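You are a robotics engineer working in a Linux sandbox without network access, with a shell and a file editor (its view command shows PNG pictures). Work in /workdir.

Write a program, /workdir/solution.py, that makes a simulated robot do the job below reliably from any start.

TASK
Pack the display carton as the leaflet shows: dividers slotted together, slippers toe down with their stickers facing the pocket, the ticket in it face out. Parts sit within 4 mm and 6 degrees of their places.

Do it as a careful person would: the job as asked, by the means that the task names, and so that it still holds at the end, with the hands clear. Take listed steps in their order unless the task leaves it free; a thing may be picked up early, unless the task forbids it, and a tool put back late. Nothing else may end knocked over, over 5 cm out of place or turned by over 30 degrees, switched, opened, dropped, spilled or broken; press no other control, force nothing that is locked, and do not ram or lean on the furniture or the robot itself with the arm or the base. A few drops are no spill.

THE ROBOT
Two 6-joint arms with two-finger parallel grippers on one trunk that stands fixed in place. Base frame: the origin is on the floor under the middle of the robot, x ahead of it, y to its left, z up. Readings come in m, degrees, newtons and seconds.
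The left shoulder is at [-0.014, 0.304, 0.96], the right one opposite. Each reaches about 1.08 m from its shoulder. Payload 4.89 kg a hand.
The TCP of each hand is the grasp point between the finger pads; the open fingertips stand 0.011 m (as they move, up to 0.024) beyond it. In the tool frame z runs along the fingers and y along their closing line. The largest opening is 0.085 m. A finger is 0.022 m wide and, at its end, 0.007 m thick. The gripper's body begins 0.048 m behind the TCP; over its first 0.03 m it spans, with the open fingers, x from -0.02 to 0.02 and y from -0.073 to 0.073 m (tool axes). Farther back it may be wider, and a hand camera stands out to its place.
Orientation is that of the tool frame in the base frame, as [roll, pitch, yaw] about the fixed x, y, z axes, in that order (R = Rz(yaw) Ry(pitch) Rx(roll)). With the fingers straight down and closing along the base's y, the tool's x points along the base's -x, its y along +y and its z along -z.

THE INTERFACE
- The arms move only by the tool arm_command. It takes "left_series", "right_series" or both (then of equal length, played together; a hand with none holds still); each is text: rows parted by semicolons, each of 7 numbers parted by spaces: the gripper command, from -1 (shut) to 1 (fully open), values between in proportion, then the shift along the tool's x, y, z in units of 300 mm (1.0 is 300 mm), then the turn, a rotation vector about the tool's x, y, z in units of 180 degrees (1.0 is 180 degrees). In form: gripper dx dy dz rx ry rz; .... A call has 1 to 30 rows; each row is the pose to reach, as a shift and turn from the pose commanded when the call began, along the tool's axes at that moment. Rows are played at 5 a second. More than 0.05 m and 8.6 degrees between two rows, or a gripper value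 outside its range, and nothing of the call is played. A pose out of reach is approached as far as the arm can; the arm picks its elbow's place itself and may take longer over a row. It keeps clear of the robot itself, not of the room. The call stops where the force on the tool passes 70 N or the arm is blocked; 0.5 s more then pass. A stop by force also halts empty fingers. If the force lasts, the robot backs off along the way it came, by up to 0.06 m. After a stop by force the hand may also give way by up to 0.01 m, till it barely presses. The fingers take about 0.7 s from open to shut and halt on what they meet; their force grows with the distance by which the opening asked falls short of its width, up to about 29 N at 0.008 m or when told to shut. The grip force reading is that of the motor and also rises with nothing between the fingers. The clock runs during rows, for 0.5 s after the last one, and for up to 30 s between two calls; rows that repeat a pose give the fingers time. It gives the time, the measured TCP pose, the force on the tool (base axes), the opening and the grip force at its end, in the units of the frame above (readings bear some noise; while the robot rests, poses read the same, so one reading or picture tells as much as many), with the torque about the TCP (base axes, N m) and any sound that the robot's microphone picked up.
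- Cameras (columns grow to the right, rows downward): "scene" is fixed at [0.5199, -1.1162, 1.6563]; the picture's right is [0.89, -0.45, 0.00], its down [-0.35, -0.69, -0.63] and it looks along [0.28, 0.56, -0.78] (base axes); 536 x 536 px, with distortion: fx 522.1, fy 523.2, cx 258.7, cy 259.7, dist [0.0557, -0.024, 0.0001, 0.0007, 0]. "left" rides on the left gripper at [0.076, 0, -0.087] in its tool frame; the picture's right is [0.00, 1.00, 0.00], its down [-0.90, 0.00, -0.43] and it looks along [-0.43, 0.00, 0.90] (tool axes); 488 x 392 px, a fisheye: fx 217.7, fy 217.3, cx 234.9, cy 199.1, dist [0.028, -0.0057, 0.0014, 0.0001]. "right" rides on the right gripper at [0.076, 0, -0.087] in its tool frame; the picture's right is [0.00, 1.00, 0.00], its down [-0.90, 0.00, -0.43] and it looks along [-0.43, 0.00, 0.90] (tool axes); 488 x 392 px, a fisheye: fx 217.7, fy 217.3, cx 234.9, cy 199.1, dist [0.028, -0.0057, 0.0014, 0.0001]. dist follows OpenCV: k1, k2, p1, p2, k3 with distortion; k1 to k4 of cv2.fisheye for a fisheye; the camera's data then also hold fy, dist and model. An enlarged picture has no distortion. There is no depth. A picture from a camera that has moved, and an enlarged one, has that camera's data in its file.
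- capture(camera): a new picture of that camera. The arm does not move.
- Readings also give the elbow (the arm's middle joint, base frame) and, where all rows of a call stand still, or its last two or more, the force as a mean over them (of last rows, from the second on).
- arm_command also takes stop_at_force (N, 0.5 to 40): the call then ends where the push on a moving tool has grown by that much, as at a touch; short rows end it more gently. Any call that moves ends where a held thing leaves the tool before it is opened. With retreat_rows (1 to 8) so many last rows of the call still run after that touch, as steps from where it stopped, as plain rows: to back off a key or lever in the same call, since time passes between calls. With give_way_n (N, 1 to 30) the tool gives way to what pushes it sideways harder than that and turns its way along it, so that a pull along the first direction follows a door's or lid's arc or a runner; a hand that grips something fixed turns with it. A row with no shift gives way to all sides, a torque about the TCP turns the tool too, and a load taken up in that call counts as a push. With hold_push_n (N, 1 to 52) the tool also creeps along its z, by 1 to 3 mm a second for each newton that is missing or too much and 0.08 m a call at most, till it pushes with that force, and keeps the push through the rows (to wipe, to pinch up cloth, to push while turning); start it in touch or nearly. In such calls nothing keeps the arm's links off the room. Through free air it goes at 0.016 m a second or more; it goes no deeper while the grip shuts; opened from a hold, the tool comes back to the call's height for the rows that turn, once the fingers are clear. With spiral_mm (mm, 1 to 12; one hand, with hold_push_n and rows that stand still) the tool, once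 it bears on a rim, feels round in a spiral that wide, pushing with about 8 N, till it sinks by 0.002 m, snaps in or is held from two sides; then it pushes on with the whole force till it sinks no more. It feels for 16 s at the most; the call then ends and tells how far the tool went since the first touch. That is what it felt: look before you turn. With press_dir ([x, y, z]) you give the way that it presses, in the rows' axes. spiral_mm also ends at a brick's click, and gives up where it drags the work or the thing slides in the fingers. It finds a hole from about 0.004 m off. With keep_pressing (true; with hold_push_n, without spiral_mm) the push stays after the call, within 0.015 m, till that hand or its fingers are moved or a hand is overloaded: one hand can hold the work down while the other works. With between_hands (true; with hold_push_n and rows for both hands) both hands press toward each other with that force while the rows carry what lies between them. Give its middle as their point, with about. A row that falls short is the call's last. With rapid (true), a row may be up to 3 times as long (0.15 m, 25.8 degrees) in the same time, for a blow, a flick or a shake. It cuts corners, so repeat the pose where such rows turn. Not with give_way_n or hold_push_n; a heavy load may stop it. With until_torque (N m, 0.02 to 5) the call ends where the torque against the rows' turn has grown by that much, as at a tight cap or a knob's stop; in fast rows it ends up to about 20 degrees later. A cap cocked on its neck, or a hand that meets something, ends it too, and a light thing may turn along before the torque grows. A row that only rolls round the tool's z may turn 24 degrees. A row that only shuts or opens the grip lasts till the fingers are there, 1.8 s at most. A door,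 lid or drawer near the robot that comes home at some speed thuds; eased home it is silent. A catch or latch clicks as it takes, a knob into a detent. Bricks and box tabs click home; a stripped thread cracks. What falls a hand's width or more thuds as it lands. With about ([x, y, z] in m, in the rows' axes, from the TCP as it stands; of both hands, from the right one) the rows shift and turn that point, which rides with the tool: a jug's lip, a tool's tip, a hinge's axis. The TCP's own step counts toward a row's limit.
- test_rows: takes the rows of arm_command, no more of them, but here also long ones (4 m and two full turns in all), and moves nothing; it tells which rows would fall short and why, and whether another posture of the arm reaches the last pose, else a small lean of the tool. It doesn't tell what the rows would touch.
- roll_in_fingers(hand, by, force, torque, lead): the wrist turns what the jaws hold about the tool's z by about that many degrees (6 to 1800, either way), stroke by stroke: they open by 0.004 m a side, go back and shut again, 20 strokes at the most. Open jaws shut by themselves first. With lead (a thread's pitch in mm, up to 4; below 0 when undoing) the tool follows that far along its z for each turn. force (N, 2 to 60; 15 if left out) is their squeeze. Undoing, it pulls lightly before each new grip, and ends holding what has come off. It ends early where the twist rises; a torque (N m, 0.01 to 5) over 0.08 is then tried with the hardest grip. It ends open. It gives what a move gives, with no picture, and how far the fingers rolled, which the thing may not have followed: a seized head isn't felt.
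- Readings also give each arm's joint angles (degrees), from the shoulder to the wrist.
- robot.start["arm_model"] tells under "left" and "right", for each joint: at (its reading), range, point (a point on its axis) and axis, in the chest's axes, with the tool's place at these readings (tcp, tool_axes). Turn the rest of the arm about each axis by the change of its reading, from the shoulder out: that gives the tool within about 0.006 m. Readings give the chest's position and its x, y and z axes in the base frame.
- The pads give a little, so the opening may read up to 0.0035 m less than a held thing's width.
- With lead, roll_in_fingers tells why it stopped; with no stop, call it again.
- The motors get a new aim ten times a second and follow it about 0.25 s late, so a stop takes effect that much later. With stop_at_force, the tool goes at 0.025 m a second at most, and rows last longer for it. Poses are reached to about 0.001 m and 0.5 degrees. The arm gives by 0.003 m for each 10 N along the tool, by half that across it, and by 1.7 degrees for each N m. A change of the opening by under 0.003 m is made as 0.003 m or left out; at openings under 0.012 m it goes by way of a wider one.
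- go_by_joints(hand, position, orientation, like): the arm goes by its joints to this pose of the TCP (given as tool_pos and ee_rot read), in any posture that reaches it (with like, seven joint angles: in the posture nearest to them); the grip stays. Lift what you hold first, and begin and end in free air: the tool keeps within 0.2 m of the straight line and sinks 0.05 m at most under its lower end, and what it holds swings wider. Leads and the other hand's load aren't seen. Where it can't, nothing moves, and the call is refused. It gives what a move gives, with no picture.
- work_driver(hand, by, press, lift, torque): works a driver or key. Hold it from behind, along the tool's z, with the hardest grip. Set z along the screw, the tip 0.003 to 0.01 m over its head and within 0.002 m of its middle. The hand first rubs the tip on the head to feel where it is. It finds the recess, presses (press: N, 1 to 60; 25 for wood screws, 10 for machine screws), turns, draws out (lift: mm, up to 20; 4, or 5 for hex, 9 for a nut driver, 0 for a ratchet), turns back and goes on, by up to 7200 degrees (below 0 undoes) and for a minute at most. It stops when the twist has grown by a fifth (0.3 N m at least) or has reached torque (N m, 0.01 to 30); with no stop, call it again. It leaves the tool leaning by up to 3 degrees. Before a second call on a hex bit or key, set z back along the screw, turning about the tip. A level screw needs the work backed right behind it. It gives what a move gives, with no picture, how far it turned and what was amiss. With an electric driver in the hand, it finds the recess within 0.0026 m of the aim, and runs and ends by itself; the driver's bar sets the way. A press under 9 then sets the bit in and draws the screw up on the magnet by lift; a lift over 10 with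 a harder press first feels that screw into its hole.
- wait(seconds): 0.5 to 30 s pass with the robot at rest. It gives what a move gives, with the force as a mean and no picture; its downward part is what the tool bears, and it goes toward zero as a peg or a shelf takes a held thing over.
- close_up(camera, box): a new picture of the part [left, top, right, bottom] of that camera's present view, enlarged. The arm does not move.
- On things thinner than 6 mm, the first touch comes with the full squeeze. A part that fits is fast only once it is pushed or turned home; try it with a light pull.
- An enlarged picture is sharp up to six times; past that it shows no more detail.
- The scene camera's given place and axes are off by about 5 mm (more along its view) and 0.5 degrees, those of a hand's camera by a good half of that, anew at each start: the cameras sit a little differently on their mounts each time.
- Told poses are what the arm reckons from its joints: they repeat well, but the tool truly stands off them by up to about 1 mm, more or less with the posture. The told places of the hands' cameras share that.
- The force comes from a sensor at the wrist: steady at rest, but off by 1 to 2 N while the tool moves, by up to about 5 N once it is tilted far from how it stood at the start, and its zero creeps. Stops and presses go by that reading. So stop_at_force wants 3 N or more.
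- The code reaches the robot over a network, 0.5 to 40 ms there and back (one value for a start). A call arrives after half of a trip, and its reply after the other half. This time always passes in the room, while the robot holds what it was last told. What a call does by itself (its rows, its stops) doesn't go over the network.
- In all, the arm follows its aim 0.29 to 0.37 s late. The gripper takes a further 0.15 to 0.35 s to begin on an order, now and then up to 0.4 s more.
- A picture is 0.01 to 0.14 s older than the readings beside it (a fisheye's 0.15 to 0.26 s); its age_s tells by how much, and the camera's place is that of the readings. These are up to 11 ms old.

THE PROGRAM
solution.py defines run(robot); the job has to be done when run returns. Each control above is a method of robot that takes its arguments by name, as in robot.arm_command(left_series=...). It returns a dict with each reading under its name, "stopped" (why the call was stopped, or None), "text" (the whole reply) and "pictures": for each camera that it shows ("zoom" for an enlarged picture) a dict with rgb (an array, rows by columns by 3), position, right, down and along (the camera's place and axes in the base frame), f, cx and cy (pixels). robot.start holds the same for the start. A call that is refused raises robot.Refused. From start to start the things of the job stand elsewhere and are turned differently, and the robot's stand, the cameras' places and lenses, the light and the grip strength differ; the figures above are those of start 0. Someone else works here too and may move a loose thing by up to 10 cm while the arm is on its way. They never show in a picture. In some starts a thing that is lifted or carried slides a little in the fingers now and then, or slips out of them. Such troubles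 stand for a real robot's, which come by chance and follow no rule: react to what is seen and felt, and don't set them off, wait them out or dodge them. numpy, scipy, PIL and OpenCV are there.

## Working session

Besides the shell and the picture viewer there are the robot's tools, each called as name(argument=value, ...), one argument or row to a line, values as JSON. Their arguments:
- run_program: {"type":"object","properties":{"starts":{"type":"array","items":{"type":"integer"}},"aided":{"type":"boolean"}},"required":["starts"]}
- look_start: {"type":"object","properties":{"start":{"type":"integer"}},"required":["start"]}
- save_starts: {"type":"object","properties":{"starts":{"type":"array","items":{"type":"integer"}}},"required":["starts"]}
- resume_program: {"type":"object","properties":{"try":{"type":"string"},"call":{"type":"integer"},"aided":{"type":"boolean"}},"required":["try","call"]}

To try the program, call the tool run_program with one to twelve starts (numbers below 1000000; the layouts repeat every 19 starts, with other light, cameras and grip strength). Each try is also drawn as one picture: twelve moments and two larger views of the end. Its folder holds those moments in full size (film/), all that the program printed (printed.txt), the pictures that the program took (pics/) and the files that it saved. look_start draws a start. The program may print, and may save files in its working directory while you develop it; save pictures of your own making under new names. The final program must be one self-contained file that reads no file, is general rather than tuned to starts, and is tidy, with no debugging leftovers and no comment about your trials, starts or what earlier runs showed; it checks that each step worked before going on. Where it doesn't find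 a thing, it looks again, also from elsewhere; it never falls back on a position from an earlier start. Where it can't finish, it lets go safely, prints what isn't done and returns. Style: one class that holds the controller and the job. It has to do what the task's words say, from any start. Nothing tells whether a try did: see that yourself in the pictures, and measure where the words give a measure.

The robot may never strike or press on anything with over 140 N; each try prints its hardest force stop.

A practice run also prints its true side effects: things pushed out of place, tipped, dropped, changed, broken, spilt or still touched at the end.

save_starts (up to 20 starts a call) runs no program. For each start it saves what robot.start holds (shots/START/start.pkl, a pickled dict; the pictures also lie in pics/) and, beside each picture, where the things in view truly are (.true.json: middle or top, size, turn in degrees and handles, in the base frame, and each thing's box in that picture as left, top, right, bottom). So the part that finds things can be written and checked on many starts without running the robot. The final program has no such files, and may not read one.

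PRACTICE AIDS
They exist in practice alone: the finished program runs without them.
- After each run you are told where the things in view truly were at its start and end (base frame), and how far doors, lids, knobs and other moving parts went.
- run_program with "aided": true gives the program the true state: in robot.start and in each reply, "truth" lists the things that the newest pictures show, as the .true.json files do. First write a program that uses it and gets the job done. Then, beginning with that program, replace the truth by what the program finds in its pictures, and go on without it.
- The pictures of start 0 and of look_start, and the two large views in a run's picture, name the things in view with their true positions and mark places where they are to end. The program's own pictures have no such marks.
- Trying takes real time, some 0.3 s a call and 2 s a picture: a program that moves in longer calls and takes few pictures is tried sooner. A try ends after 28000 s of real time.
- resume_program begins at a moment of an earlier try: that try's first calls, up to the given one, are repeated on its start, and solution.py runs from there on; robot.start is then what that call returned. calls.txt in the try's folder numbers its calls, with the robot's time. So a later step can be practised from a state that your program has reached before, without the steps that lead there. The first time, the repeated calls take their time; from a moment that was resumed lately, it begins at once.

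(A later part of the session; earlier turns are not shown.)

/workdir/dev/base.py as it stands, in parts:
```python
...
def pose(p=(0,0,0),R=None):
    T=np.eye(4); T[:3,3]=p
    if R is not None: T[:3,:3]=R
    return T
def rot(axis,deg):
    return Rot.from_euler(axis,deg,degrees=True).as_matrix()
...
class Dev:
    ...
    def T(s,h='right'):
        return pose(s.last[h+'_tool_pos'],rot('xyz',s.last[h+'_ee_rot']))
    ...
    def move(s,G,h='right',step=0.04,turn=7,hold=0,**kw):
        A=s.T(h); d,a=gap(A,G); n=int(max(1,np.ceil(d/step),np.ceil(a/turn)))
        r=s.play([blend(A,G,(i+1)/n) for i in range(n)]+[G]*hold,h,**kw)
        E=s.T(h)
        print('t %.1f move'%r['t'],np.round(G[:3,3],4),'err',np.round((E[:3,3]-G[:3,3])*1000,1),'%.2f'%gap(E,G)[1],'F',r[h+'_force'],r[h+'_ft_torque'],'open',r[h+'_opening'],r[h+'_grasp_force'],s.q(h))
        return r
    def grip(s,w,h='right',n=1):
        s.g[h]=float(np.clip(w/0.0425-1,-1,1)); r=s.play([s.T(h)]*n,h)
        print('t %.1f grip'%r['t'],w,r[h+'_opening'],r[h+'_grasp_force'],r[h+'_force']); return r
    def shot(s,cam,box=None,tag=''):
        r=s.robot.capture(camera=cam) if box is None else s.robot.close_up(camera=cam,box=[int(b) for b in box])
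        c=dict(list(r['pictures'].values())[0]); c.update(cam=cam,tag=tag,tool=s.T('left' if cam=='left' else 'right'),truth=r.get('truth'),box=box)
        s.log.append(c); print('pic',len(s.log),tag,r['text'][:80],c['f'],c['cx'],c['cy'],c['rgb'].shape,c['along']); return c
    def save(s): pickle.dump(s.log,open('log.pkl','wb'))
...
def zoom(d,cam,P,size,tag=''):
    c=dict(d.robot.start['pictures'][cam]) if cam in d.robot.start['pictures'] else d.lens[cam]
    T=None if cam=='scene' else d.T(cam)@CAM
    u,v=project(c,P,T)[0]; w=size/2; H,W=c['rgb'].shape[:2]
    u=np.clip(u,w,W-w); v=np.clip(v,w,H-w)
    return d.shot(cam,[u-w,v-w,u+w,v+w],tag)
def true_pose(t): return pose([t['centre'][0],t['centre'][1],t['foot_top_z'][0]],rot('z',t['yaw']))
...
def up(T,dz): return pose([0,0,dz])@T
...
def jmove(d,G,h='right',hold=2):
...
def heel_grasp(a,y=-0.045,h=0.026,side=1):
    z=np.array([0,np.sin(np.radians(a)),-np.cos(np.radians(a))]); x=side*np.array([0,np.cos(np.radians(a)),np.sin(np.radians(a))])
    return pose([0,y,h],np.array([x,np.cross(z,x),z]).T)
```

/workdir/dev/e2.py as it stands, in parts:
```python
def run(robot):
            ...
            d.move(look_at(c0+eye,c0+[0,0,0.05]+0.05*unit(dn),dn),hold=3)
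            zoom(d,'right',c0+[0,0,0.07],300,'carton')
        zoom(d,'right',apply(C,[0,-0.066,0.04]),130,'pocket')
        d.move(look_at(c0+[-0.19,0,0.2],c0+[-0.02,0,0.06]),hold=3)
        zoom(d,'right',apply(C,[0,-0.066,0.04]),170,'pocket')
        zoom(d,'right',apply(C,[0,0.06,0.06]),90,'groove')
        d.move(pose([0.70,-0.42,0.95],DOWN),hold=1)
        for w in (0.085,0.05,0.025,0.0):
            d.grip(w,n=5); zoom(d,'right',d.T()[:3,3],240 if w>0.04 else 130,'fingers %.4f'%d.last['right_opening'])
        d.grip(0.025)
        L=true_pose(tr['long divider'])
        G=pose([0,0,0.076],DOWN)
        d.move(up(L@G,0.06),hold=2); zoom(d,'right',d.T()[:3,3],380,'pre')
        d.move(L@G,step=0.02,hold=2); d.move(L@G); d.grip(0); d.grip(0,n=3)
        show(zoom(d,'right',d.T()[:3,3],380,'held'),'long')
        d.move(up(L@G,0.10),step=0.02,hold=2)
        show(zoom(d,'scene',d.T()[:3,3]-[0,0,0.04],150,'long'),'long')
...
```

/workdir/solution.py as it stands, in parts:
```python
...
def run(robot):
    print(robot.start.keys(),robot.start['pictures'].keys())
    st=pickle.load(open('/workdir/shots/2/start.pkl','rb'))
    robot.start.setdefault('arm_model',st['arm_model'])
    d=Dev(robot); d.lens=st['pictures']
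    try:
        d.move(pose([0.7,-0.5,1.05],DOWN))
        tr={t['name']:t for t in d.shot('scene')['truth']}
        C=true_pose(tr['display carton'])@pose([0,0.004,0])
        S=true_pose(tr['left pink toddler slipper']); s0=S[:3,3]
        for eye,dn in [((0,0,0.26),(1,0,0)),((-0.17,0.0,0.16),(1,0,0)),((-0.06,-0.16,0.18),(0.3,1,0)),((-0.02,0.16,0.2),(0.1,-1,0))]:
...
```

View /workdir/dev/a.png

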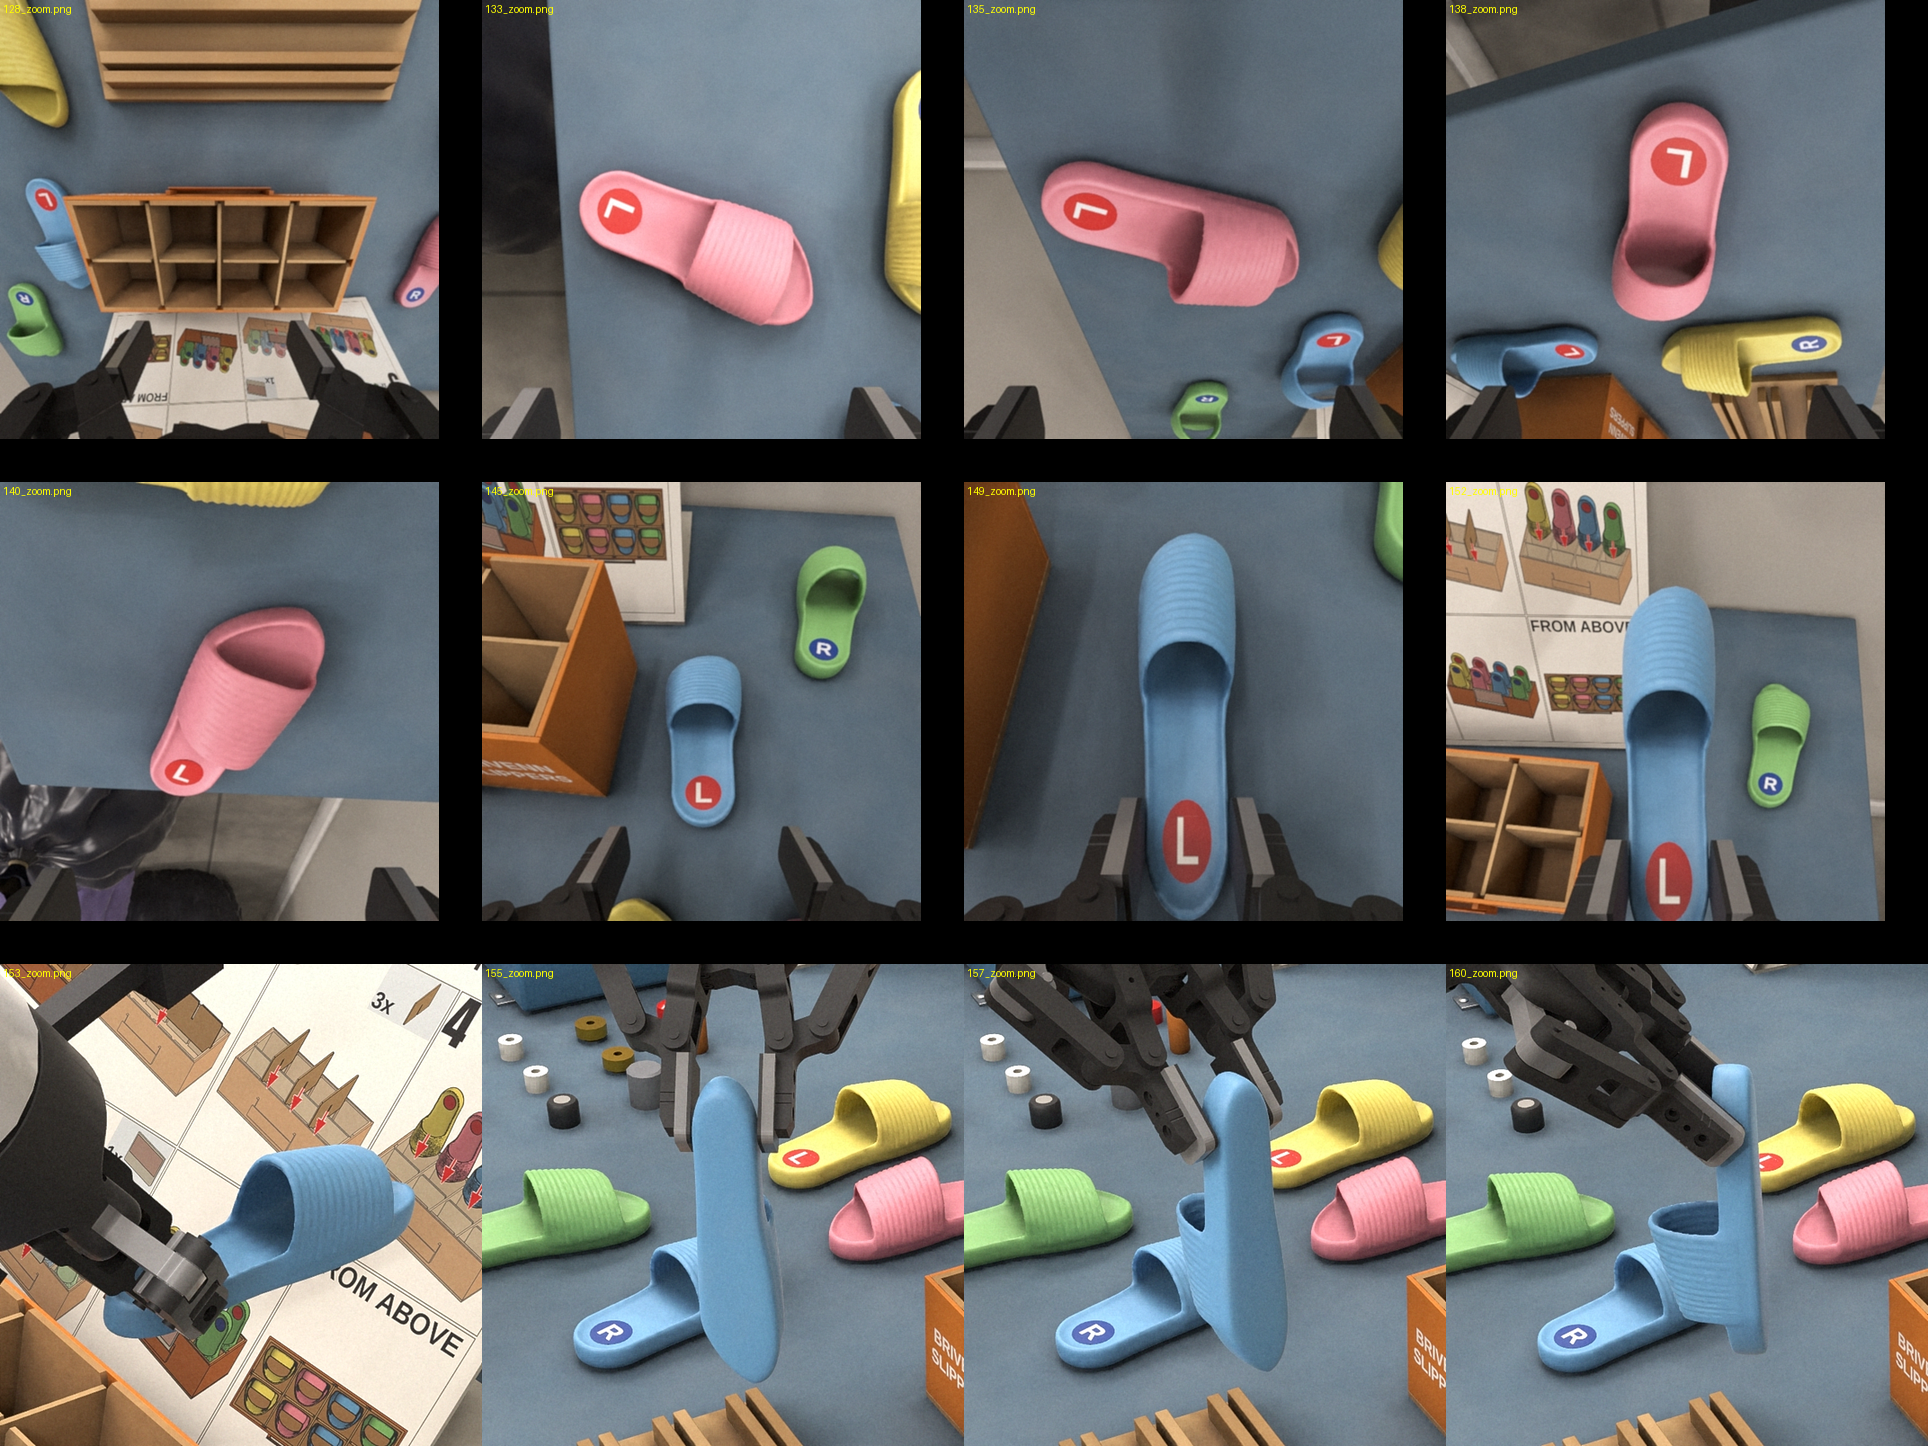

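View /workdir/dev/b.png

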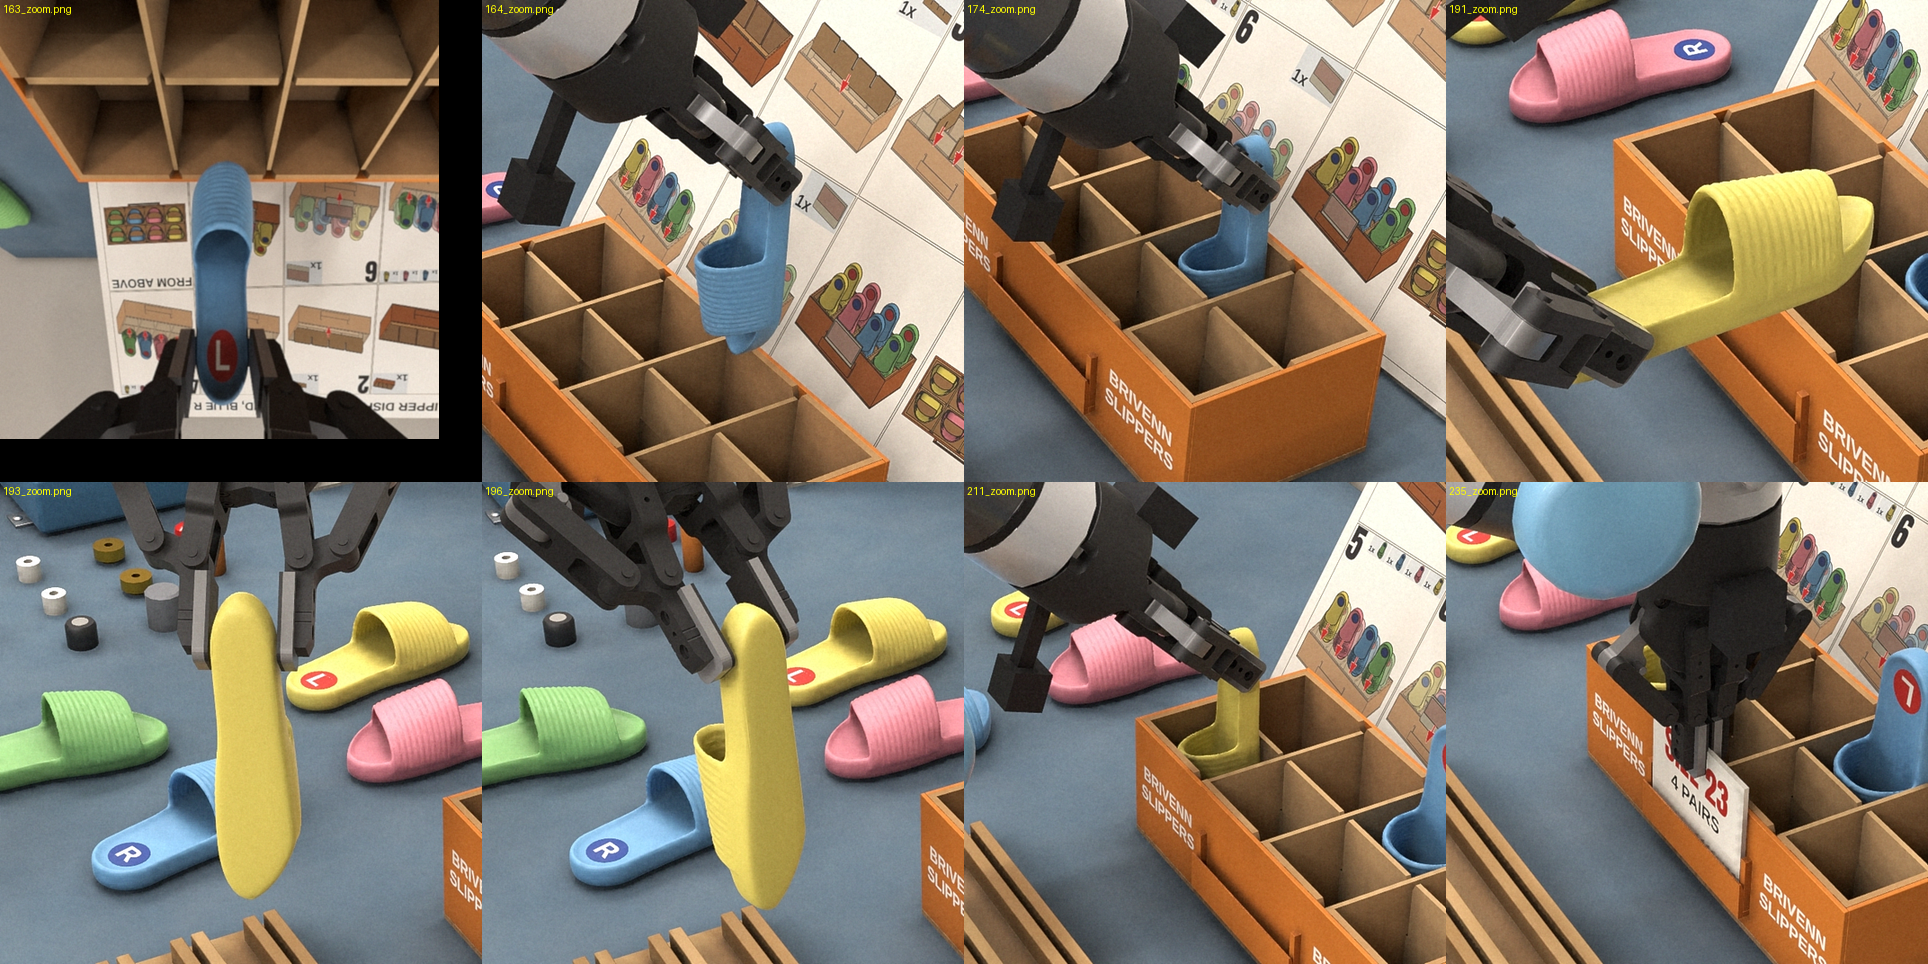

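View /workdir/runs/005_start2/film.png

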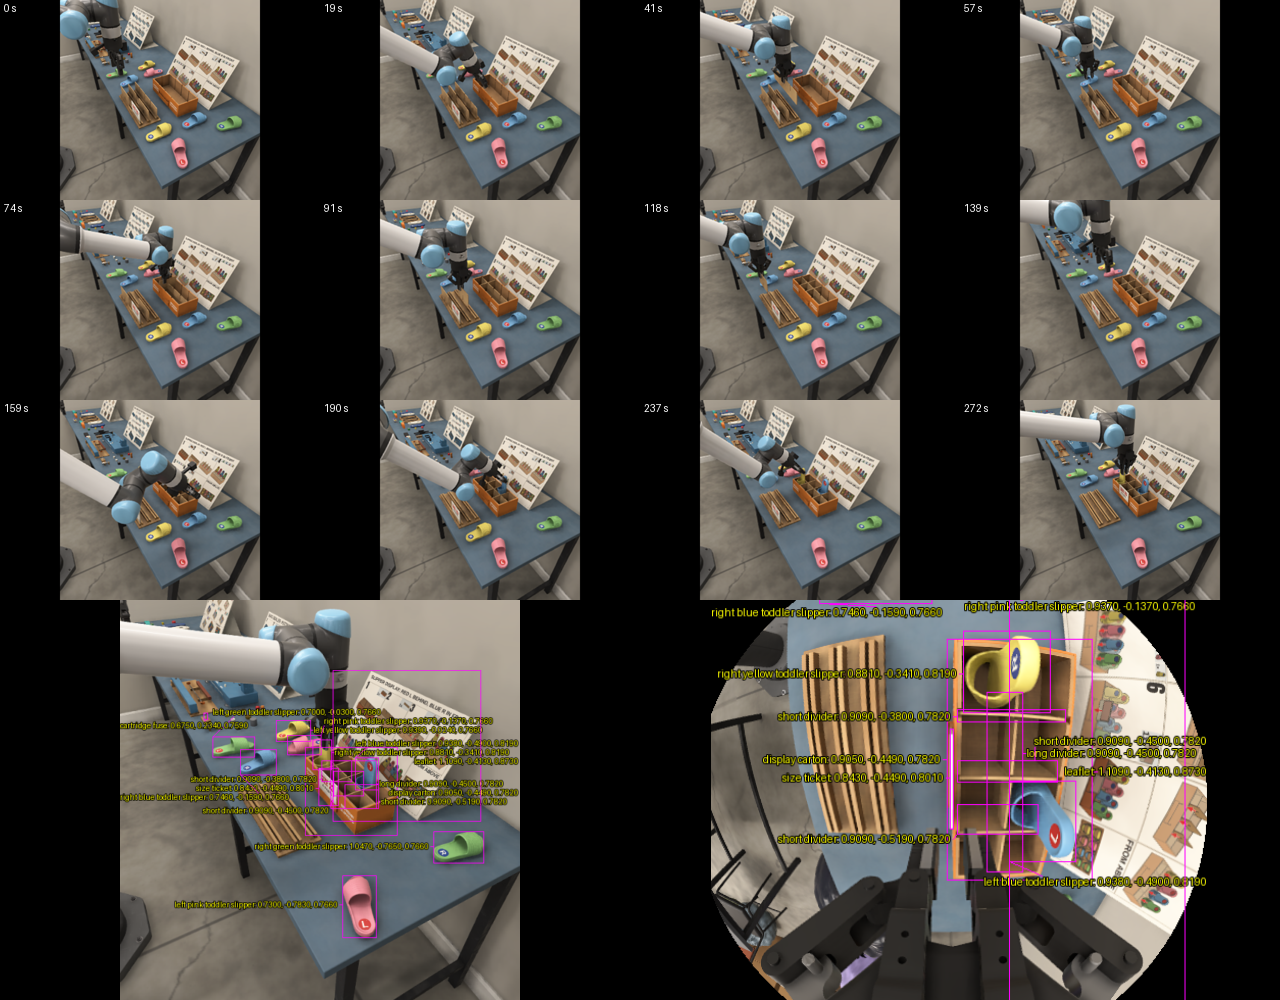

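```bash
cd /workdir && grep 'TRUE left blue' runs/005_start2/printed.txt | tail -2; ls runs/005_start2/film; python3 -c "
import pickle
L=pickle.load(open('runs/005_start2/log.pkl','rb'))
for t in L[-1]['truth']: 
    if t['name'] in ('leaflet','left blue toddler slipper','right yellow toddler slipper'): print(t)
"; grep -h -o '"name": "leaflet"[^}]*' shots/*/pics/*.true.json | cut -c1-150; cat shots/*/pics/*.true.json | grep -o '"name": "[^"]*"' | sort | uniq -c
```

```text
   TRUE left blue toddler slipper [0.938, -0.484, 0.819] [0.062, 0.151, 0.052] 90.0 90 [0.744, 0.895]
   TRUE left blue toddler slipper [0.938, -0.489, 0.819] [0.062, 0.151, 0.052] 89.0 90 [0.741, 0.896]
00_0s.png
01_19s.png
02_41s.png
03_57s.png
04_74s.png
05_91s.png
06_118s.png
07_139s.png
08_159s.png
09_190s.png
10_237s.png
11_272s.png
{'name': 'right yellow toddler slipper', 'centre': [0.881, -0.341, 0.819], 'size': [0.062, 0.151, 0.052], 'yaw': 90.0, 'tilt': 90, 'foot_top_z': [0.741, 0.896]}
{'name': 'left blue toddler slipper', 'centre': [0.938, -0.49, 0.819], 'size': [0.062, 0.151, 0.052], 'yaw': 90.0, 'tilt': 90, 'foot_top_z': [0.741, 0.897]}
{'name': 'leaflet', 'centre': [1.109, -0.413, 0.873], 'size': [0.42, 0.193, 0.265], 'yaw': -86.0, 'tilt': 0, 'foot_top_z': [0.74, 1.005]}
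     48 "name": "cartridge fuse"
     57 "name": "display carton"
     57 "name": "hinge pin"
     57 "name": "left blue toddler slipper"
     57 "name": "left green toddler slipper"
     57 "name": "left pink toddler slipper"
     57 "name": "left yellow toddler slipper"
     57 "name": "long divider"
     57 "name": "right blue toddler slipper"
     57 "name": "right green toddler slipper"
     57 "name": "right pink toddler slipper"
     57 "name": "right yellow toddler slipper"
    171 "name": "short divider"
     57 "name": "size ticket"
      9 "name": "timer knob"
```

```bash
cd /workdir && sed -n '132,140p' runs/005_start2/calls.txt; cat > dev/e4.py <<'EOF'
def run(robot):
    st=pickle.load(open('/workdir/shots/2/start.pkl','rb'))
    d=Dev(robot); d.lens=st['pictures']; d.g['right']=-1
    import io,contextlib,sys
    out=sys.stdout
    def rep(tag):
        t=[t for t in d.last['truth'] if t['name'].startswith('left blue')][0]
        print(tag,t['centre'],t['yaw'],t['tilt'],t['foot_top_z'],d.last['right_opening'],d.last['right_force'],[t['centre'][1] for t in d.last['truth'] if 'short' in t['name']],file=out)
    with contextlib.redirect_stdout(io.StringIO()):
        C=pose([0.909,-0.4494,0.74],rot('z',-90))
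        G=heel_grasp(45,-0.061,0.026)
        def H(o,l): return C@pose([0.0345+o,0.029+0.026,0.004+0.0755],rot('y',l)@np.array([[-1,0,0],[0,0,-1],[0,-1,0]]).T)@G
        d.shot('scene')
        d.move(up(H(0,0),0.005),step=0.02); rep('in')
        for o in (0.012,-0.012):
            d.move(up(H(o,0),0.005),step=0.002,stop_at_force=1.5); rep('side %s'%d.last['stopped'])
            d.move(up(H(0,0),0.005))
        for o,l,slow in [(0.0025,0,0),(0.0025,0,1),(0.004,0,1),(0.001,-2,1),(0.002,-2,0),(0,-3,1),(0,-5,1),(0,0,1)]:
            d.move(up(H(o,l),0.006),step=0.005)
            d.move(up(H(o,l),-0.004),step=0.003,stop_at_force=3); rep('o %.4f l %d slow %d\n  held'%(o,l,slow))
            if slow:
                for w in (0.036,0.041,0.045,0.049,0.054): d.grip(w)
            d.grip(0.066,n=8); rep('  free')
            d.move(H(0.002,0))
            d.grip(0); d.grip(0,n=3); d.move(up(H(0.002,0),0.006))
EOF
cat dev/base.py dev/e4.py > solution.py
```

```text
132 179.9 s close_up
133 182.4 s arm_command
134 183.6 s arm_command
135 183.6 s close_up
136 183.6 s close_up
137 185.1 s arm_command
138 186.5 s arm_command
139 187.6 s arm_command
140 188.6 s arm_command
```

resume_program(
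  try="005_start2",
  call=140,
  aided=true,
)

```text
start 2: the program ran to its end; ended at 310 s after 92 calls; force stops 0; side effects: none; picture: runs/006_start2/film.png
truly, at the start (base frame, m): display carton middle [0.905, -0.449, 0.782], turned -90.0 degrees; long divider middle [0.738, -0.42, 0.786], turned -90.0 degrees; size ticket middle [0.648, -0.497, 0.789], turned -90.0 degrees; short divider middle [0.693, -0.343, 0.786], turned -90.0 degrees; short divider middle [0.693, -0.497, 0.786], turned -90.0 degrees; short divider middle [0.648, -0.343, 0.786], turned -90.0 degrees; left yellow toddler slipper middle [0.939, -0.024, 0.766], turned -78.0 degrees; right yellow toddler slipper middle [0.706, -0.645, 0.766], turned -85.0 degrees; left pink toddler slipper middle [0.73, -0.783, 0.766], turned -22.0 degrees; right pink toddler slipper middle [0.937, -0.137, 0.766], turned 84.0 degrees; left blue toddler slipper middle [0.903, -0.661, 0.766], turned -84.0 degrees; right blue toddler slipper middle [0.746, -0.159, 0.766], turned -74.0 degrees; left green toddler slipper middle [0.7, -0.03, 0.766], turned -94.0 degrees; right green toddler slipper middle [1.047, -0.765, 0.766], turned -97.0 degrees; hinge pin middle [0.679, 0.16, 0.757], turned -90.0 degrees; cartridge fuse middle [0.675, 0.234, 0.759], turned -90.0 degrees
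truly, at the end (base frame, m): display carton middle [0.905, -0.449, 0.782], turned -90.0 degrees; long divider middle [0.909, -0.45, 0.782], turned -90.0 degrees; size ticket middle [0.648, -0.497, 0.789], turned -90.0 degrees; short divider middle [0.908, -0.38, 0.782], turned 0.0 degrees; short divider middle [0.909, -0.45, 0.782], turned 0.0 degrees; short divider middle [0.909, -0.518, 0.782], turned 0.0 degrees; left yellow toddler slipper middle [0.939, -0.024, 0.766], turned -78.0 degrees; right yellow toddler slipper middle [0.706, -0.645, 0.766], turned -85.0 degrees; left pink toddler slipper middle [0.73, -0.783, 0.766], turned -22.0 degrees; right pink toddler slipper middle [0.937, -0.137, 0.766], turned 84.0 degrees; left blue toddler slipper middle [0.923, -0.662, 0.766], turned -86.0 degrees; right blue toddler slipper middle [0.746, -0.159, 0.766], turned -74.0 degrees; left green toddler slipper middle [0.7, -0.03, 0.766], turned -94.0 degrees; right green toddler slipper middle [1.047, -0.765, 0.766], turned -97.0 degrees; leaflet middle [1.109, -0.413, 0.873], turned -86.0 degrees; hinge pin middle [0.679, 0.16, 0.757], turned -90.0 degrees
in [0.923, -0.662, 0.766] -86.0 0 [0.74, 0.792] 0.0 [-2.7, 0.5, 2.1] [-0.38, -0.45, -0.518]
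side None [0.923, -0.662, 0.766] -86.0 0 [0.74, 0.792] 0.0 [-3.0, 0.9, 2.3] [-0.38, -0.45, -0.518]
side None [0.923, -0.662, 0.766] -86.0 0 [0.74, 0.792] 0.0 [-2.5, 0.3, 1.5] [-0.38, -0.45, -0.518]
o 0.0025 l 0 slow 0
  held [0.923, -0.662, 0.766] -86.0 0 [0.74, 0.792] 0.0 [-2.5, -0.2, 2.2] [-0.38, -0.45, -0.518]
  free [0.923, -0.662, 0.766] -86.0 0 [0.74, 0.792] 0.0659 [-2.7, -0.2, 2.1] [-0.38, -0.45, -0.518]
o 0.0025 l 0 slow 1
  held [0.923, -0.662, 0.766] -86.0 0 [0.74, 0.792] 0.0 [-2.5, -0.3, 2.4] [-0.38, -0.45, -0.518]
  free [0.923, -0.662, 0.766] -86.0 0 [0.74, 0.792] 0.0659 [-2.5, -0.4, 2.3] [-0.38, -0.45, -0.518]
o 0.0040 l 0 slow 1
  held [0.923, -0.662, 0.766] -86.0 0 [0.74, 0.792] 0.0 [-2.9, 0.5, 2.1] [-0.38, -0.45, -0.518]
  free [0.923, -0.662, 0.766] -86.0 0 [0.74, 0.792] 0.0659 [-2.9, 0.4, 2.0] [-0.38, -0.45, -0.518]
o 0.0010 l -2 slow 1
  held [0.923, -0.662, 0.766] -86.0 0 [0.74, 0.792] 0.0 [-3.3, 0.1, 2.6] [-0.38, -0.45, -0.518]
  free [0.923, -0.662, 0.766] -86.0 0 [0.74, 0.792] 0.0659 [-3.1, 0.0, 2.6] [-0.38, -0.45, -0.518]
o 0.0020 l -2 slow 0
  held [0.923, -0.662, 0.766] -86.0 0 [0.74, 0.792] 0.0 [-2.6, -0.3, 2.2] [-0.38, -0.45, -0.518]
  free [0.923, -0.662, 0.766] -86.0 0 [0.74, 0.792] 0.0664 [-3.1, -0.7, 2.3] [-0.38, -0.45, -0.518]
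o 0.0000 l -3 slow 1
  held [0.923, -0.662, 0.766] -86.0 0 [0.74, 0.792] 0.0 [-2.6, -0.8, 2.6] [-0.38, -0.45, -0.518]
  free [0.923, -0.662, 0.766] -86.0 0 [0.74, 0.792] 0.0659 [-2.7, -0.9, 2.3] [-0.38, -0.45, -0.518]
o 0.0000 l -5 slow 1
  held [0.923, -0.662, 0.766] -86.0 0 [0.74, 0.792] 0.0 [-3.2, -0.1, 2.4] [-0.38, -0.45, -0.518]
  free [0.923, -0.662, 0.766] -86.0 0 [0.74, 0.792] 0.0659 [-3.1, 0.0, 2.7] [-0.38, -0.45, -0.518]
o 0.0000 l 0 slow 1
  held [0.923, -0.662, 0.766] -86.0 0 [0.74, 0.792] 0.0 [-2.7, 0.3, 2.0] [-0.38, -0.45, -0.518]
  free [0.923, -0.662, 0.766] -86.0 0 [0.74, 0.792] 0.0659 [-2.8, 0.1, 2.6] [-0.38, -0.45, -0.518]
```

```bash
cd /workdir && head -14 runs/006_start2/printed.txt
```

```text
in [0.923, -0.662, 0.766] -86.0 0 [0.74, 0.792] 0.0 [-2.7, 0.5, 2.1] [-0.38, -0.45, -0.518]
side None [0.923, -0.662, 0.766] -86.0 0 [0.74, 0.792] 0.0 [-3.0, 0.9, 2.3] [-0.38, -0.45, -0.518]
side None [0.923, -0.662, 0.766] -86.0 0 [0.74, 0.792] 0.0 [-2.5, 0.3, 1.5] [-0.38, -0.45, -0.518]
o 0.0025 l 0 slow 0
  held [0.923, -0.662, 0.766] -86.0 0 [0.74, 0.792] 0.0 [-2.5, -0.2, 2.2] [-0.38, -0.45, -0.518]
  free [0.923, -0.662, 0.766] -86.0 0 [0.74, 0.792] 0.0659 [-2.7, -0.2, 2.1] [-0.38, -0.45, -0.518]
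o 0.0025 l 0 slow 1
  held [0.923, -0.662, 0.766] -86.0 0 [0.74, 0.792] 0.0 [-2.5, -0.3, 2.4] [-0.38, -0.45, -0.518]
  free [0.923, -0.662, 0.766] -86.0 0 [0.74, 0.792] 0.0659 [-2.5, -0.4, 2.3] [-0.38, -0.45, -0.518]
o 0.0040 l 0 slow 1
  held [0.923, -0.662, 0.766] -86.0 0 [0.74, 0.792] 0.0 [-2.9, 0.5, 2.1] [-0.38, -0.45, -0.518]
  free [0.923, -0.662, 0.766] -86.0 0 [0.74, 0.792] 0.0659 [-2.9, 0.4, 2.0] [-0.38, -0.45, -0.518]
o 0.0010 l -2 slow 1
  held [0.923, -0.662, 0.766] -86.0 0 [0.74, 0.792] 0.0 [-3.3, 0.1, 2.6] [-0.38, -0.45, -0.518]
```

```bash
cd /workdir && cat > dev/e5.py <<'EOF'
def run(robot):
    d=Dev(robot)
    import io,contextlib,sys
    out=sys.stdout
    def get(): return [t for t in d.last['truth'] if t['name'].startswith('right yellow')][0]
    def rep(tag,ref,end=''):
        t=get(); print(tag,np.round((np.array(t['centre'])-ref)*1000).astype(int),t['yaw'],t['tilt'],d.last['right_opening'],d.last['right_grasp_force'],d.last['right_force'][2],'|',file=out,end=end)
    with contextlib.redirect_stdout(io.StringIO()):
        S0=true_pose(get())
        jmove(d,up(S0@heel_grasp(45),0.2))
        for a,y,h,w in [(45,-0.058,0.026,0),(45,-0.058,0.026,0),(45,-0.062,0.026,0),(45,-0.066,0.026,0),(45,-0.045,0.026,0),(45,-0.045,0.029,0),(45,-0.045,0.032,0),(45,-0.045,0.023,0),(45,-0.045,0.020,0),(45,-0.035,0.024,0),(45,-0.045,0.023,0.038),(45,-0.045,0.023,0.034),(45,-0.045,0.023,0.028),(55,-0.045,0.022,0),(35,-0.045,0.024,0),(0,-0.03,0.024,0),(0,0.022,0.024,0),(0,0.022,0.024,0.048),(45,0.01,0.026,0.045)]:
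            S=true_pose(get()); ref=np.array(get()['centre']); G=heel_grasp(a,y,h)
            print(a,y,h,w,':',file=out,end='')
            d.g['right']=1
            d.move(S@G@pose([0,0,-0.06])); d.move(S@G,step=0.02,hold=1)
            d.grip(w); d.grip(w,n=3); rep('',ref)
            d.move(up(S@G,0.1),hold=3); rep('',ref+[0,0,0.1])
            d.move(up(S0@G,0.002),step=0.02); d.grip(0.075,n=4); rep('',S0[:3,3]+[0,0,0.026],'\n')
            d.move(d.T()@pose([0,0,-0.06]))
EOF
cat dev/base.py dev/e5.py > solution.py
```

```text
(no output)
```

run_program(
  starts=[2],
  aided=true,
)

```text
start 2: the program ran to its end; ended at 263 s after 153 calls; force stops 0; side effects: none; picture: runs/007_start2/film.png
truly, at the start (base frame, m): display carton middle [0.905, -0.449, 0.782], turned -90.0 degrees; long divider middle [0.738, -0.42, 0.786], turned -90.0 degrees; size ticket middle [0.648, -0.497, 0.789], turned -90.0 degrees; short divider middle [0.693, -0.343, 0.786], turned -90.0 degrees; short divider middle [0.693, -0.497, 0.786], turned -90.0 degrees; short divider middle [0.648, -0.343, 0.786], turned -90.0 degrees; left yellow toddler slipper middle [0.939, -0.024, 0.766], turned -78.0 degrees; right yellow toddler slipper middle [0.706, -0.645, 0.766], turned -85.0 degrees; left pink toddler slipper middle [0.73, -0.783, 0.766], turned -22.0 degrees; right pink toddler slipper middle [0.937, -0.137, 0.766], turned 84.0 degrees; left blue toddler slipper middle [0.903, -0.661, 0.766], turned -84.0 degrees; right blue toddler slipper middle [0.746, -0.159, 0.766], turned -74.0 degrees; left green toddler slipper middle [0.7, -0.03, 0.766], turned -94.0 degrees; right green toddler slipper middle [1.047, -0.765, 0.766], turned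 -97.0 degrees; hinge pin middle [0.679, 0.16, 0.757], turned -90.0 degrees; cartridge fuse middle [0.675, 0.234, 0.759], turned -90.0 degrees
truly, at the end (base frame, m): display carton middle [0.905, -0.449, 0.782], turned -90.0 degrees; long divider middle [0.738, -0.42, 0.786], turned -90.0 degrees; size ticket middle [0.648, -0.497, 0.789], turned -90.0 degrees; short divider middle [0.693, -0.343, 0.786], turned -90.0 degrees; short divider middle [0.693, -0.497, 0.786], turned -90.0 degrees; short divider middle [0.648, -0.343, 0.786], turned -90.0 degrees; left yellow toddler slipper middle [0.939, -0.024, 0.766], turned -78.0 degrees; right yellow toddler slipper middle [0.707, -0.644, 0.766], turned -85.0 degrees; left pink toddler slipper middle [0.73, -0.783, 0.766], turned -22.0 degrees; right pink toddler slipper middle [0.937, -0.137, 0.766], turned 84.0 degrees; left blue toddler slipper middle [0.903, -0.661, 0.766], turned -84.0 degrees; right blue toddler slipper middle [0.746, -0.159, 0.766], turned -74.0 degrees; left green toddler slipper middle [0.7, -0.03, 0.766], turned -94.0 degrees; right green toddler slipper middle [1.047, -0.765, 0.766], turned -97.0 degrees; hinge pin middle [0.679, 0.16, 0.757], turned -90.0 degrees; cartridge fuse middle [0.675, 0.234, 0.759], turned -90.0 degrees
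45 -0.058 0.026 0 : [2 1 0] -85.0 0 0.0296 24.5 4.9 | [ 3  0 -2] -85.0 1 0.0296 24.3 0.8 | [2 1 0] -85.0 0 0.0748 0.1 1.8 |
45 -0.058 0.026 0 : [3 0 0] -85.0 0 0.0292 25.2 5.2 | [ 4  0 -2] -85.0 0 0.0292 25.3 1.0 | [4 1 0] -85.0 0 0.0752 0.0 1.6 |
45 -0.062 0.026 0 : [3 0 0] -86.0 0 0.0288 25.6 4.7 | [ 2  0 -1] -86.0 0 0.0288 25.2 1.3 | [3 0 0] -86.0 0 0.0756 0.0 2.1 |
45 -0.066 0.026 0 : [3 0 0] -86.0 0 0.0283 24.7 2.4 | [ 3  0 -2] -86.0 1 0.0283 24.5 1.4 | [3 0 0] -85.0 0 0.0756 0.0 2.1 |
45 -0.045 0.026 0 : [2 0 0] -85.0 0 0.0304 25.3 4.1 | [ 4  1 -2] -85.0 0 0.0304 25.6 1.4 | [2 1 0] -85.0 0 0.0756 0.1 2.4 |
45 -0.045 0.029 0 : [3 0 0] -85.0 0 0.0304 24.3 5.2 | [ 4  0 -3] -86.0 1 0.0304 23.9 0.7 | [13  2  0] -85.0 0 0.0752 0.1 2.1 |
45 -0.045 0.032 0 : [4 0 0] -85.0 0 0.03 25.6 4.2 | [ 4  1 -1] -85.0 1 0.0296 25.5 1.1 | [4 1 0] -85.0 0 0.0752 0.0 2.3 |
45 -0.045 0.023 0 : [3 1 0] -85.0 0 0.0309 24.3 6.4 | [ 4  0 -5] -85.0 1 0.0309 23.7 1.1 | [3 1 0] -85.0 0 0.0752 0.1 2.2 |
45 -0.045 0.02 0 : [3 0 0] -87.0 0 0.0304 27.9 14.3 | [  5   0 -11] -87.0 1 0.03 27.5 1.7 | [ 4 -2  0] -87.0 0 0.0748 0.0 2.0 |
45 -0.035 0.024 0 : [3 0 0] -87.0 0 0.0313 27.8 4.2 | [ 5  1 -2] -86.0 0 0.0309 28.4 1.8 | [4 1 0] -85.0 0 0.0752 0.1 1.7 |
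45 -0.045 0.023 0.038 : [2 1 0] -86.0 0 0.0389 9.0 7.4 | [  -4    0 -100] -86.0 0 0.0384 0.0 1.7 | [-2  9  0] -87.0 0 0.0756 0.0 2.0 |
45 -0.045 0.023 0.034 : [2 0 0] -88.0 0 0.0367 9.7 7.2 | [ 3  0 -4] -88.0 1 0.0359 8.9 1.4 | [2 0 0] -86.0 0 0.0752 0.1 2.3 |
45 -0.045 0.023 0.028 : [3 1 0] -87.0 0 0.0328 15.6 4.4 | [ 3  0 -4] -86.0 1 0.0328 15.8 1.2 | [3 1 0] -85.0 0 0.0756 0.0 2.2 |
55 -0.045 0.022 0 : [3 1 0] -86.0 0 0.0304 26.3 5.5 | [ 7  0 -3] -85.0 2 0.03 26.0 1.9 | [7 1 0] -85.0 0 0.0756 0.0 2.5 |
35 -0.045 0.024 0 : [2 1 0] -86.0 0 0.0309 25.1 8.6 | [ 3 -1 -5] -86.0 1 0.0309 24.5 1.0 | [3 1 0] -85.0 0 0.0752 0.0 1.8 |
0 -0.03 0.024 0 : [0 0 0] -85.0 0 0.0313 23.8 5.9 | [ 0  0 -3] -85.0 1 0.0313 24.0 0.5 | [60  4  0] -86.0 0 0.0748 0.0 0.9 |
0 0.022 0.024 0 : [-1  1  0] -85.0 0 0.0359 25.4 3.0 | [-2  0 -1] -85.0 1 0.0359 24.8 0.4 | [-3 -1  0] -84.0 0 0.0748 0.0 0.6 |
0 0.022 0.024 0.048 : [-1  0  0] -84.0 0 0.0496 4.0 3.3 | [ 0  0 -1] -84.0 0 0.0496 3.3 0.2 | [0 1 0] -85.0 0 0.0752 0.0 1.6 |
45 0.01 0.026 0.045 : [1 0 0] -85.0 0 0.0464 3.0 4.5 | [ 2  1 -1] -85.0 0 0.0468 4.6 1.6 | [1 1 0] -85.0 0 0.0752 0.0 1.8 |
```

```bash
cd /workdir && cat > dev/e5.py <<'EOF'
def run(robot):
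    d=Dev(robot)
    import io,contextlib,sys
    out=open('out.txt','w')
    rng=np.random.default_rng(1)
    def get(): return [t for t in d.last['truth'] if t['name'].startswith('right yellow')][0]
    def rep(tag,ref,end=''):
        t=get(); print(*np.round((np.array(t['centre'])-ref)*1000).astype(int),'t%d'%t['tilt'],'w%.1f'%(d.last['right_opening']*1000),'f%.0f'%d.last['right_grasp_force'],'z%.0f'%d.last['right_force'][2],'|',file=out,end=end)
    with contextlib.redirect_stdout(io.StringIO()):
        S0=true_pose(get())
        jmove(d,up(S0@heel_grasp(45),0.2))
        for a,y,h in [(45,-0.045,0.026),(0,-0.03,0.026),(0,0.022,0.026)]:
            S=true_pose(get()); ref=np.array(get()['centre']); G=heel_grasp(a,y,h)
            print('\n',a,y,h,':',file=out,end='')
            d.g['right']=1
            d.move(S@G@pose([0,0,-0.06])); d.move(S@G,step=0.02,hold=1)
            ws=[0.064,0.06,0.056,0.052,0.048,0.044,0.04,0.036,0.032,0.028,0.024,0.02][3*(y<0):]
            for w in ws+ws[-2::-1]:
                d.grip(w,n=2); rep('',ref)
                if a==45 and w in (0.044,0.04,0.036,0.02): zoom(d,'right',S[:3,3],200,'sq')
            d.move(d.T()@pose([0,0,-0.06]))
        for a,y,h,w in [(45,-0.045,0.026,0),(45,-0.045,0.026,0.028),(45,-0.055,0.026,0),(0,-0.03,0.026,0),(0,0.022,0.026,0),(0,0.022,0.026,0.038)]:
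          print('\n',a,y,h,w,':',file=out)
          for k in range(5):
            S=true_pose(get()); ref=np.array(get()['centre']); G=pose([rng.normal()*0.001,0,0])@heel_grasp(a,y+rng.normal()*0.002,h+rng.normal()*0.001)
            d.g['right']=0.8
            d.move(S@G@pose([0,0,-0.06])); d.move(S@G,step=0.02,hold=1)
            d.grip(w,n=3); rep('',ref)
            d.move(up(S@G,0.05),hold=3); rep('',ref+[0,0,0.05])
            d.move(up(S0@G,0.002),step=0.02);  rep('',S0[:3,3]+[0,0,0.026]); d.grip(0.075,n=2); rep('',S0[:3,3]+[0,0,0.026],'\n')
            d.move(d.T()@pose([0,0,-0.06]))
    d.save()
EOF
cat dev/base.py dev/e5.py > solution.py
```

```text
(no output)
```

run_program(
  starts=[2],
  aided=true,
)

```text
start 2: the program ran to its end; ended at 436 s after 284 calls; force stops 0; side effects: none; picture: runs/008_start2/film.png
truly, at the start (base frame, m): display carton middle [0.905, -0.449, 0.782], turned -90.0 degrees; long divider middle [0.738, -0.42, 0.786], turned -90.0 degrees; size ticket middle [0.648, -0.497, 0.789], turned -90.0 degrees; short divider middle [0.693, -0.343, 0.786], turned -90.0 degrees; short divider middle [0.693, -0.497, 0.786], turned -90.0 degrees; short divider middle [0.648, -0.343, 0.786], turned -90.0 degrees; left yellow toddler slipper middle [0.939, -0.024, 0.766], turned -78.0 degrees; right yellow toddler slipper middle [0.706, -0.645, 0.766], turned -85.0 degrees; left pink toddler slipper middle [0.73, -0.783, 0.766], turned -22.0 degrees; right pink toddler slipper middle [0.937, -0.137, 0.766], turned 84.0 degrees; left blue toddler slipper middle [0.903, -0.661, 0.766], turned -84.0 degrees; right blue toddler slipper middle [0.746, -0.159, 0.766], turned -74.0 degrees; left green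 toddler slipper middle [0.7, -0.03, 0.766], turned -94.0 degrees; right green toddler slipper middle [1.047, -0.765, 0.766], turned -97.0 degrees; hinge pin middle [0.679, 0.16, 0.757], turned -90.0 degrees; cartridge fuse middle [0.675, 0.234, 0.759], turned -90.0 degrees
truly, at the end (base frame, m): display carton middle [0.905, -0.449, 0.782], turned -90.0 degrees; long divider middle [0.738, -0.42, 0.786], turned -90.0 degrees; size ticket middle [0.648, -0.497, 0.789], turned -90.0 degrees; short divider middle [0.693, -0.343, 0.786], turned -90.0 degrees; short divider middle [0.693, -0.497, 0.786], turned -90.0 degrees; short divider middle [0.648, -0.343, 0.786], turned -90.0 degrees; left yellow toddler slipper middle [0.939, -0.024, 0.766], turned -78.0 degrees; right yellow toddler slipper middle [0.706, -0.645, 0.766], turned -85.0 degrees; left pink toddler slipper middle [0.73, -0.783, 0.766], turned -22.0 degrees; right pink toddler slipper middle [0.937, -0.137, 0.766], turned 84.0 degrees; left blue toddler slipper middle [0.903, -0.661, 0.766], turned -84.0 degrees; right blue toddler slipper middle [0.746, -0.159, 0.766], turned -74.0 degrees; left green toddler slipper middle [0.7, -0.03, 0.766], turned -94.0 degrees; right green toddler slipper middle [1.047, -0.765, 0.766], turned -97.0 degrees; hinge pin middle [0.679, 0.16, 0.757], turned -90.0 degrees; cartridge fuse middle [0.675, 0.234, 0.759], turned -90.0 degrees
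```

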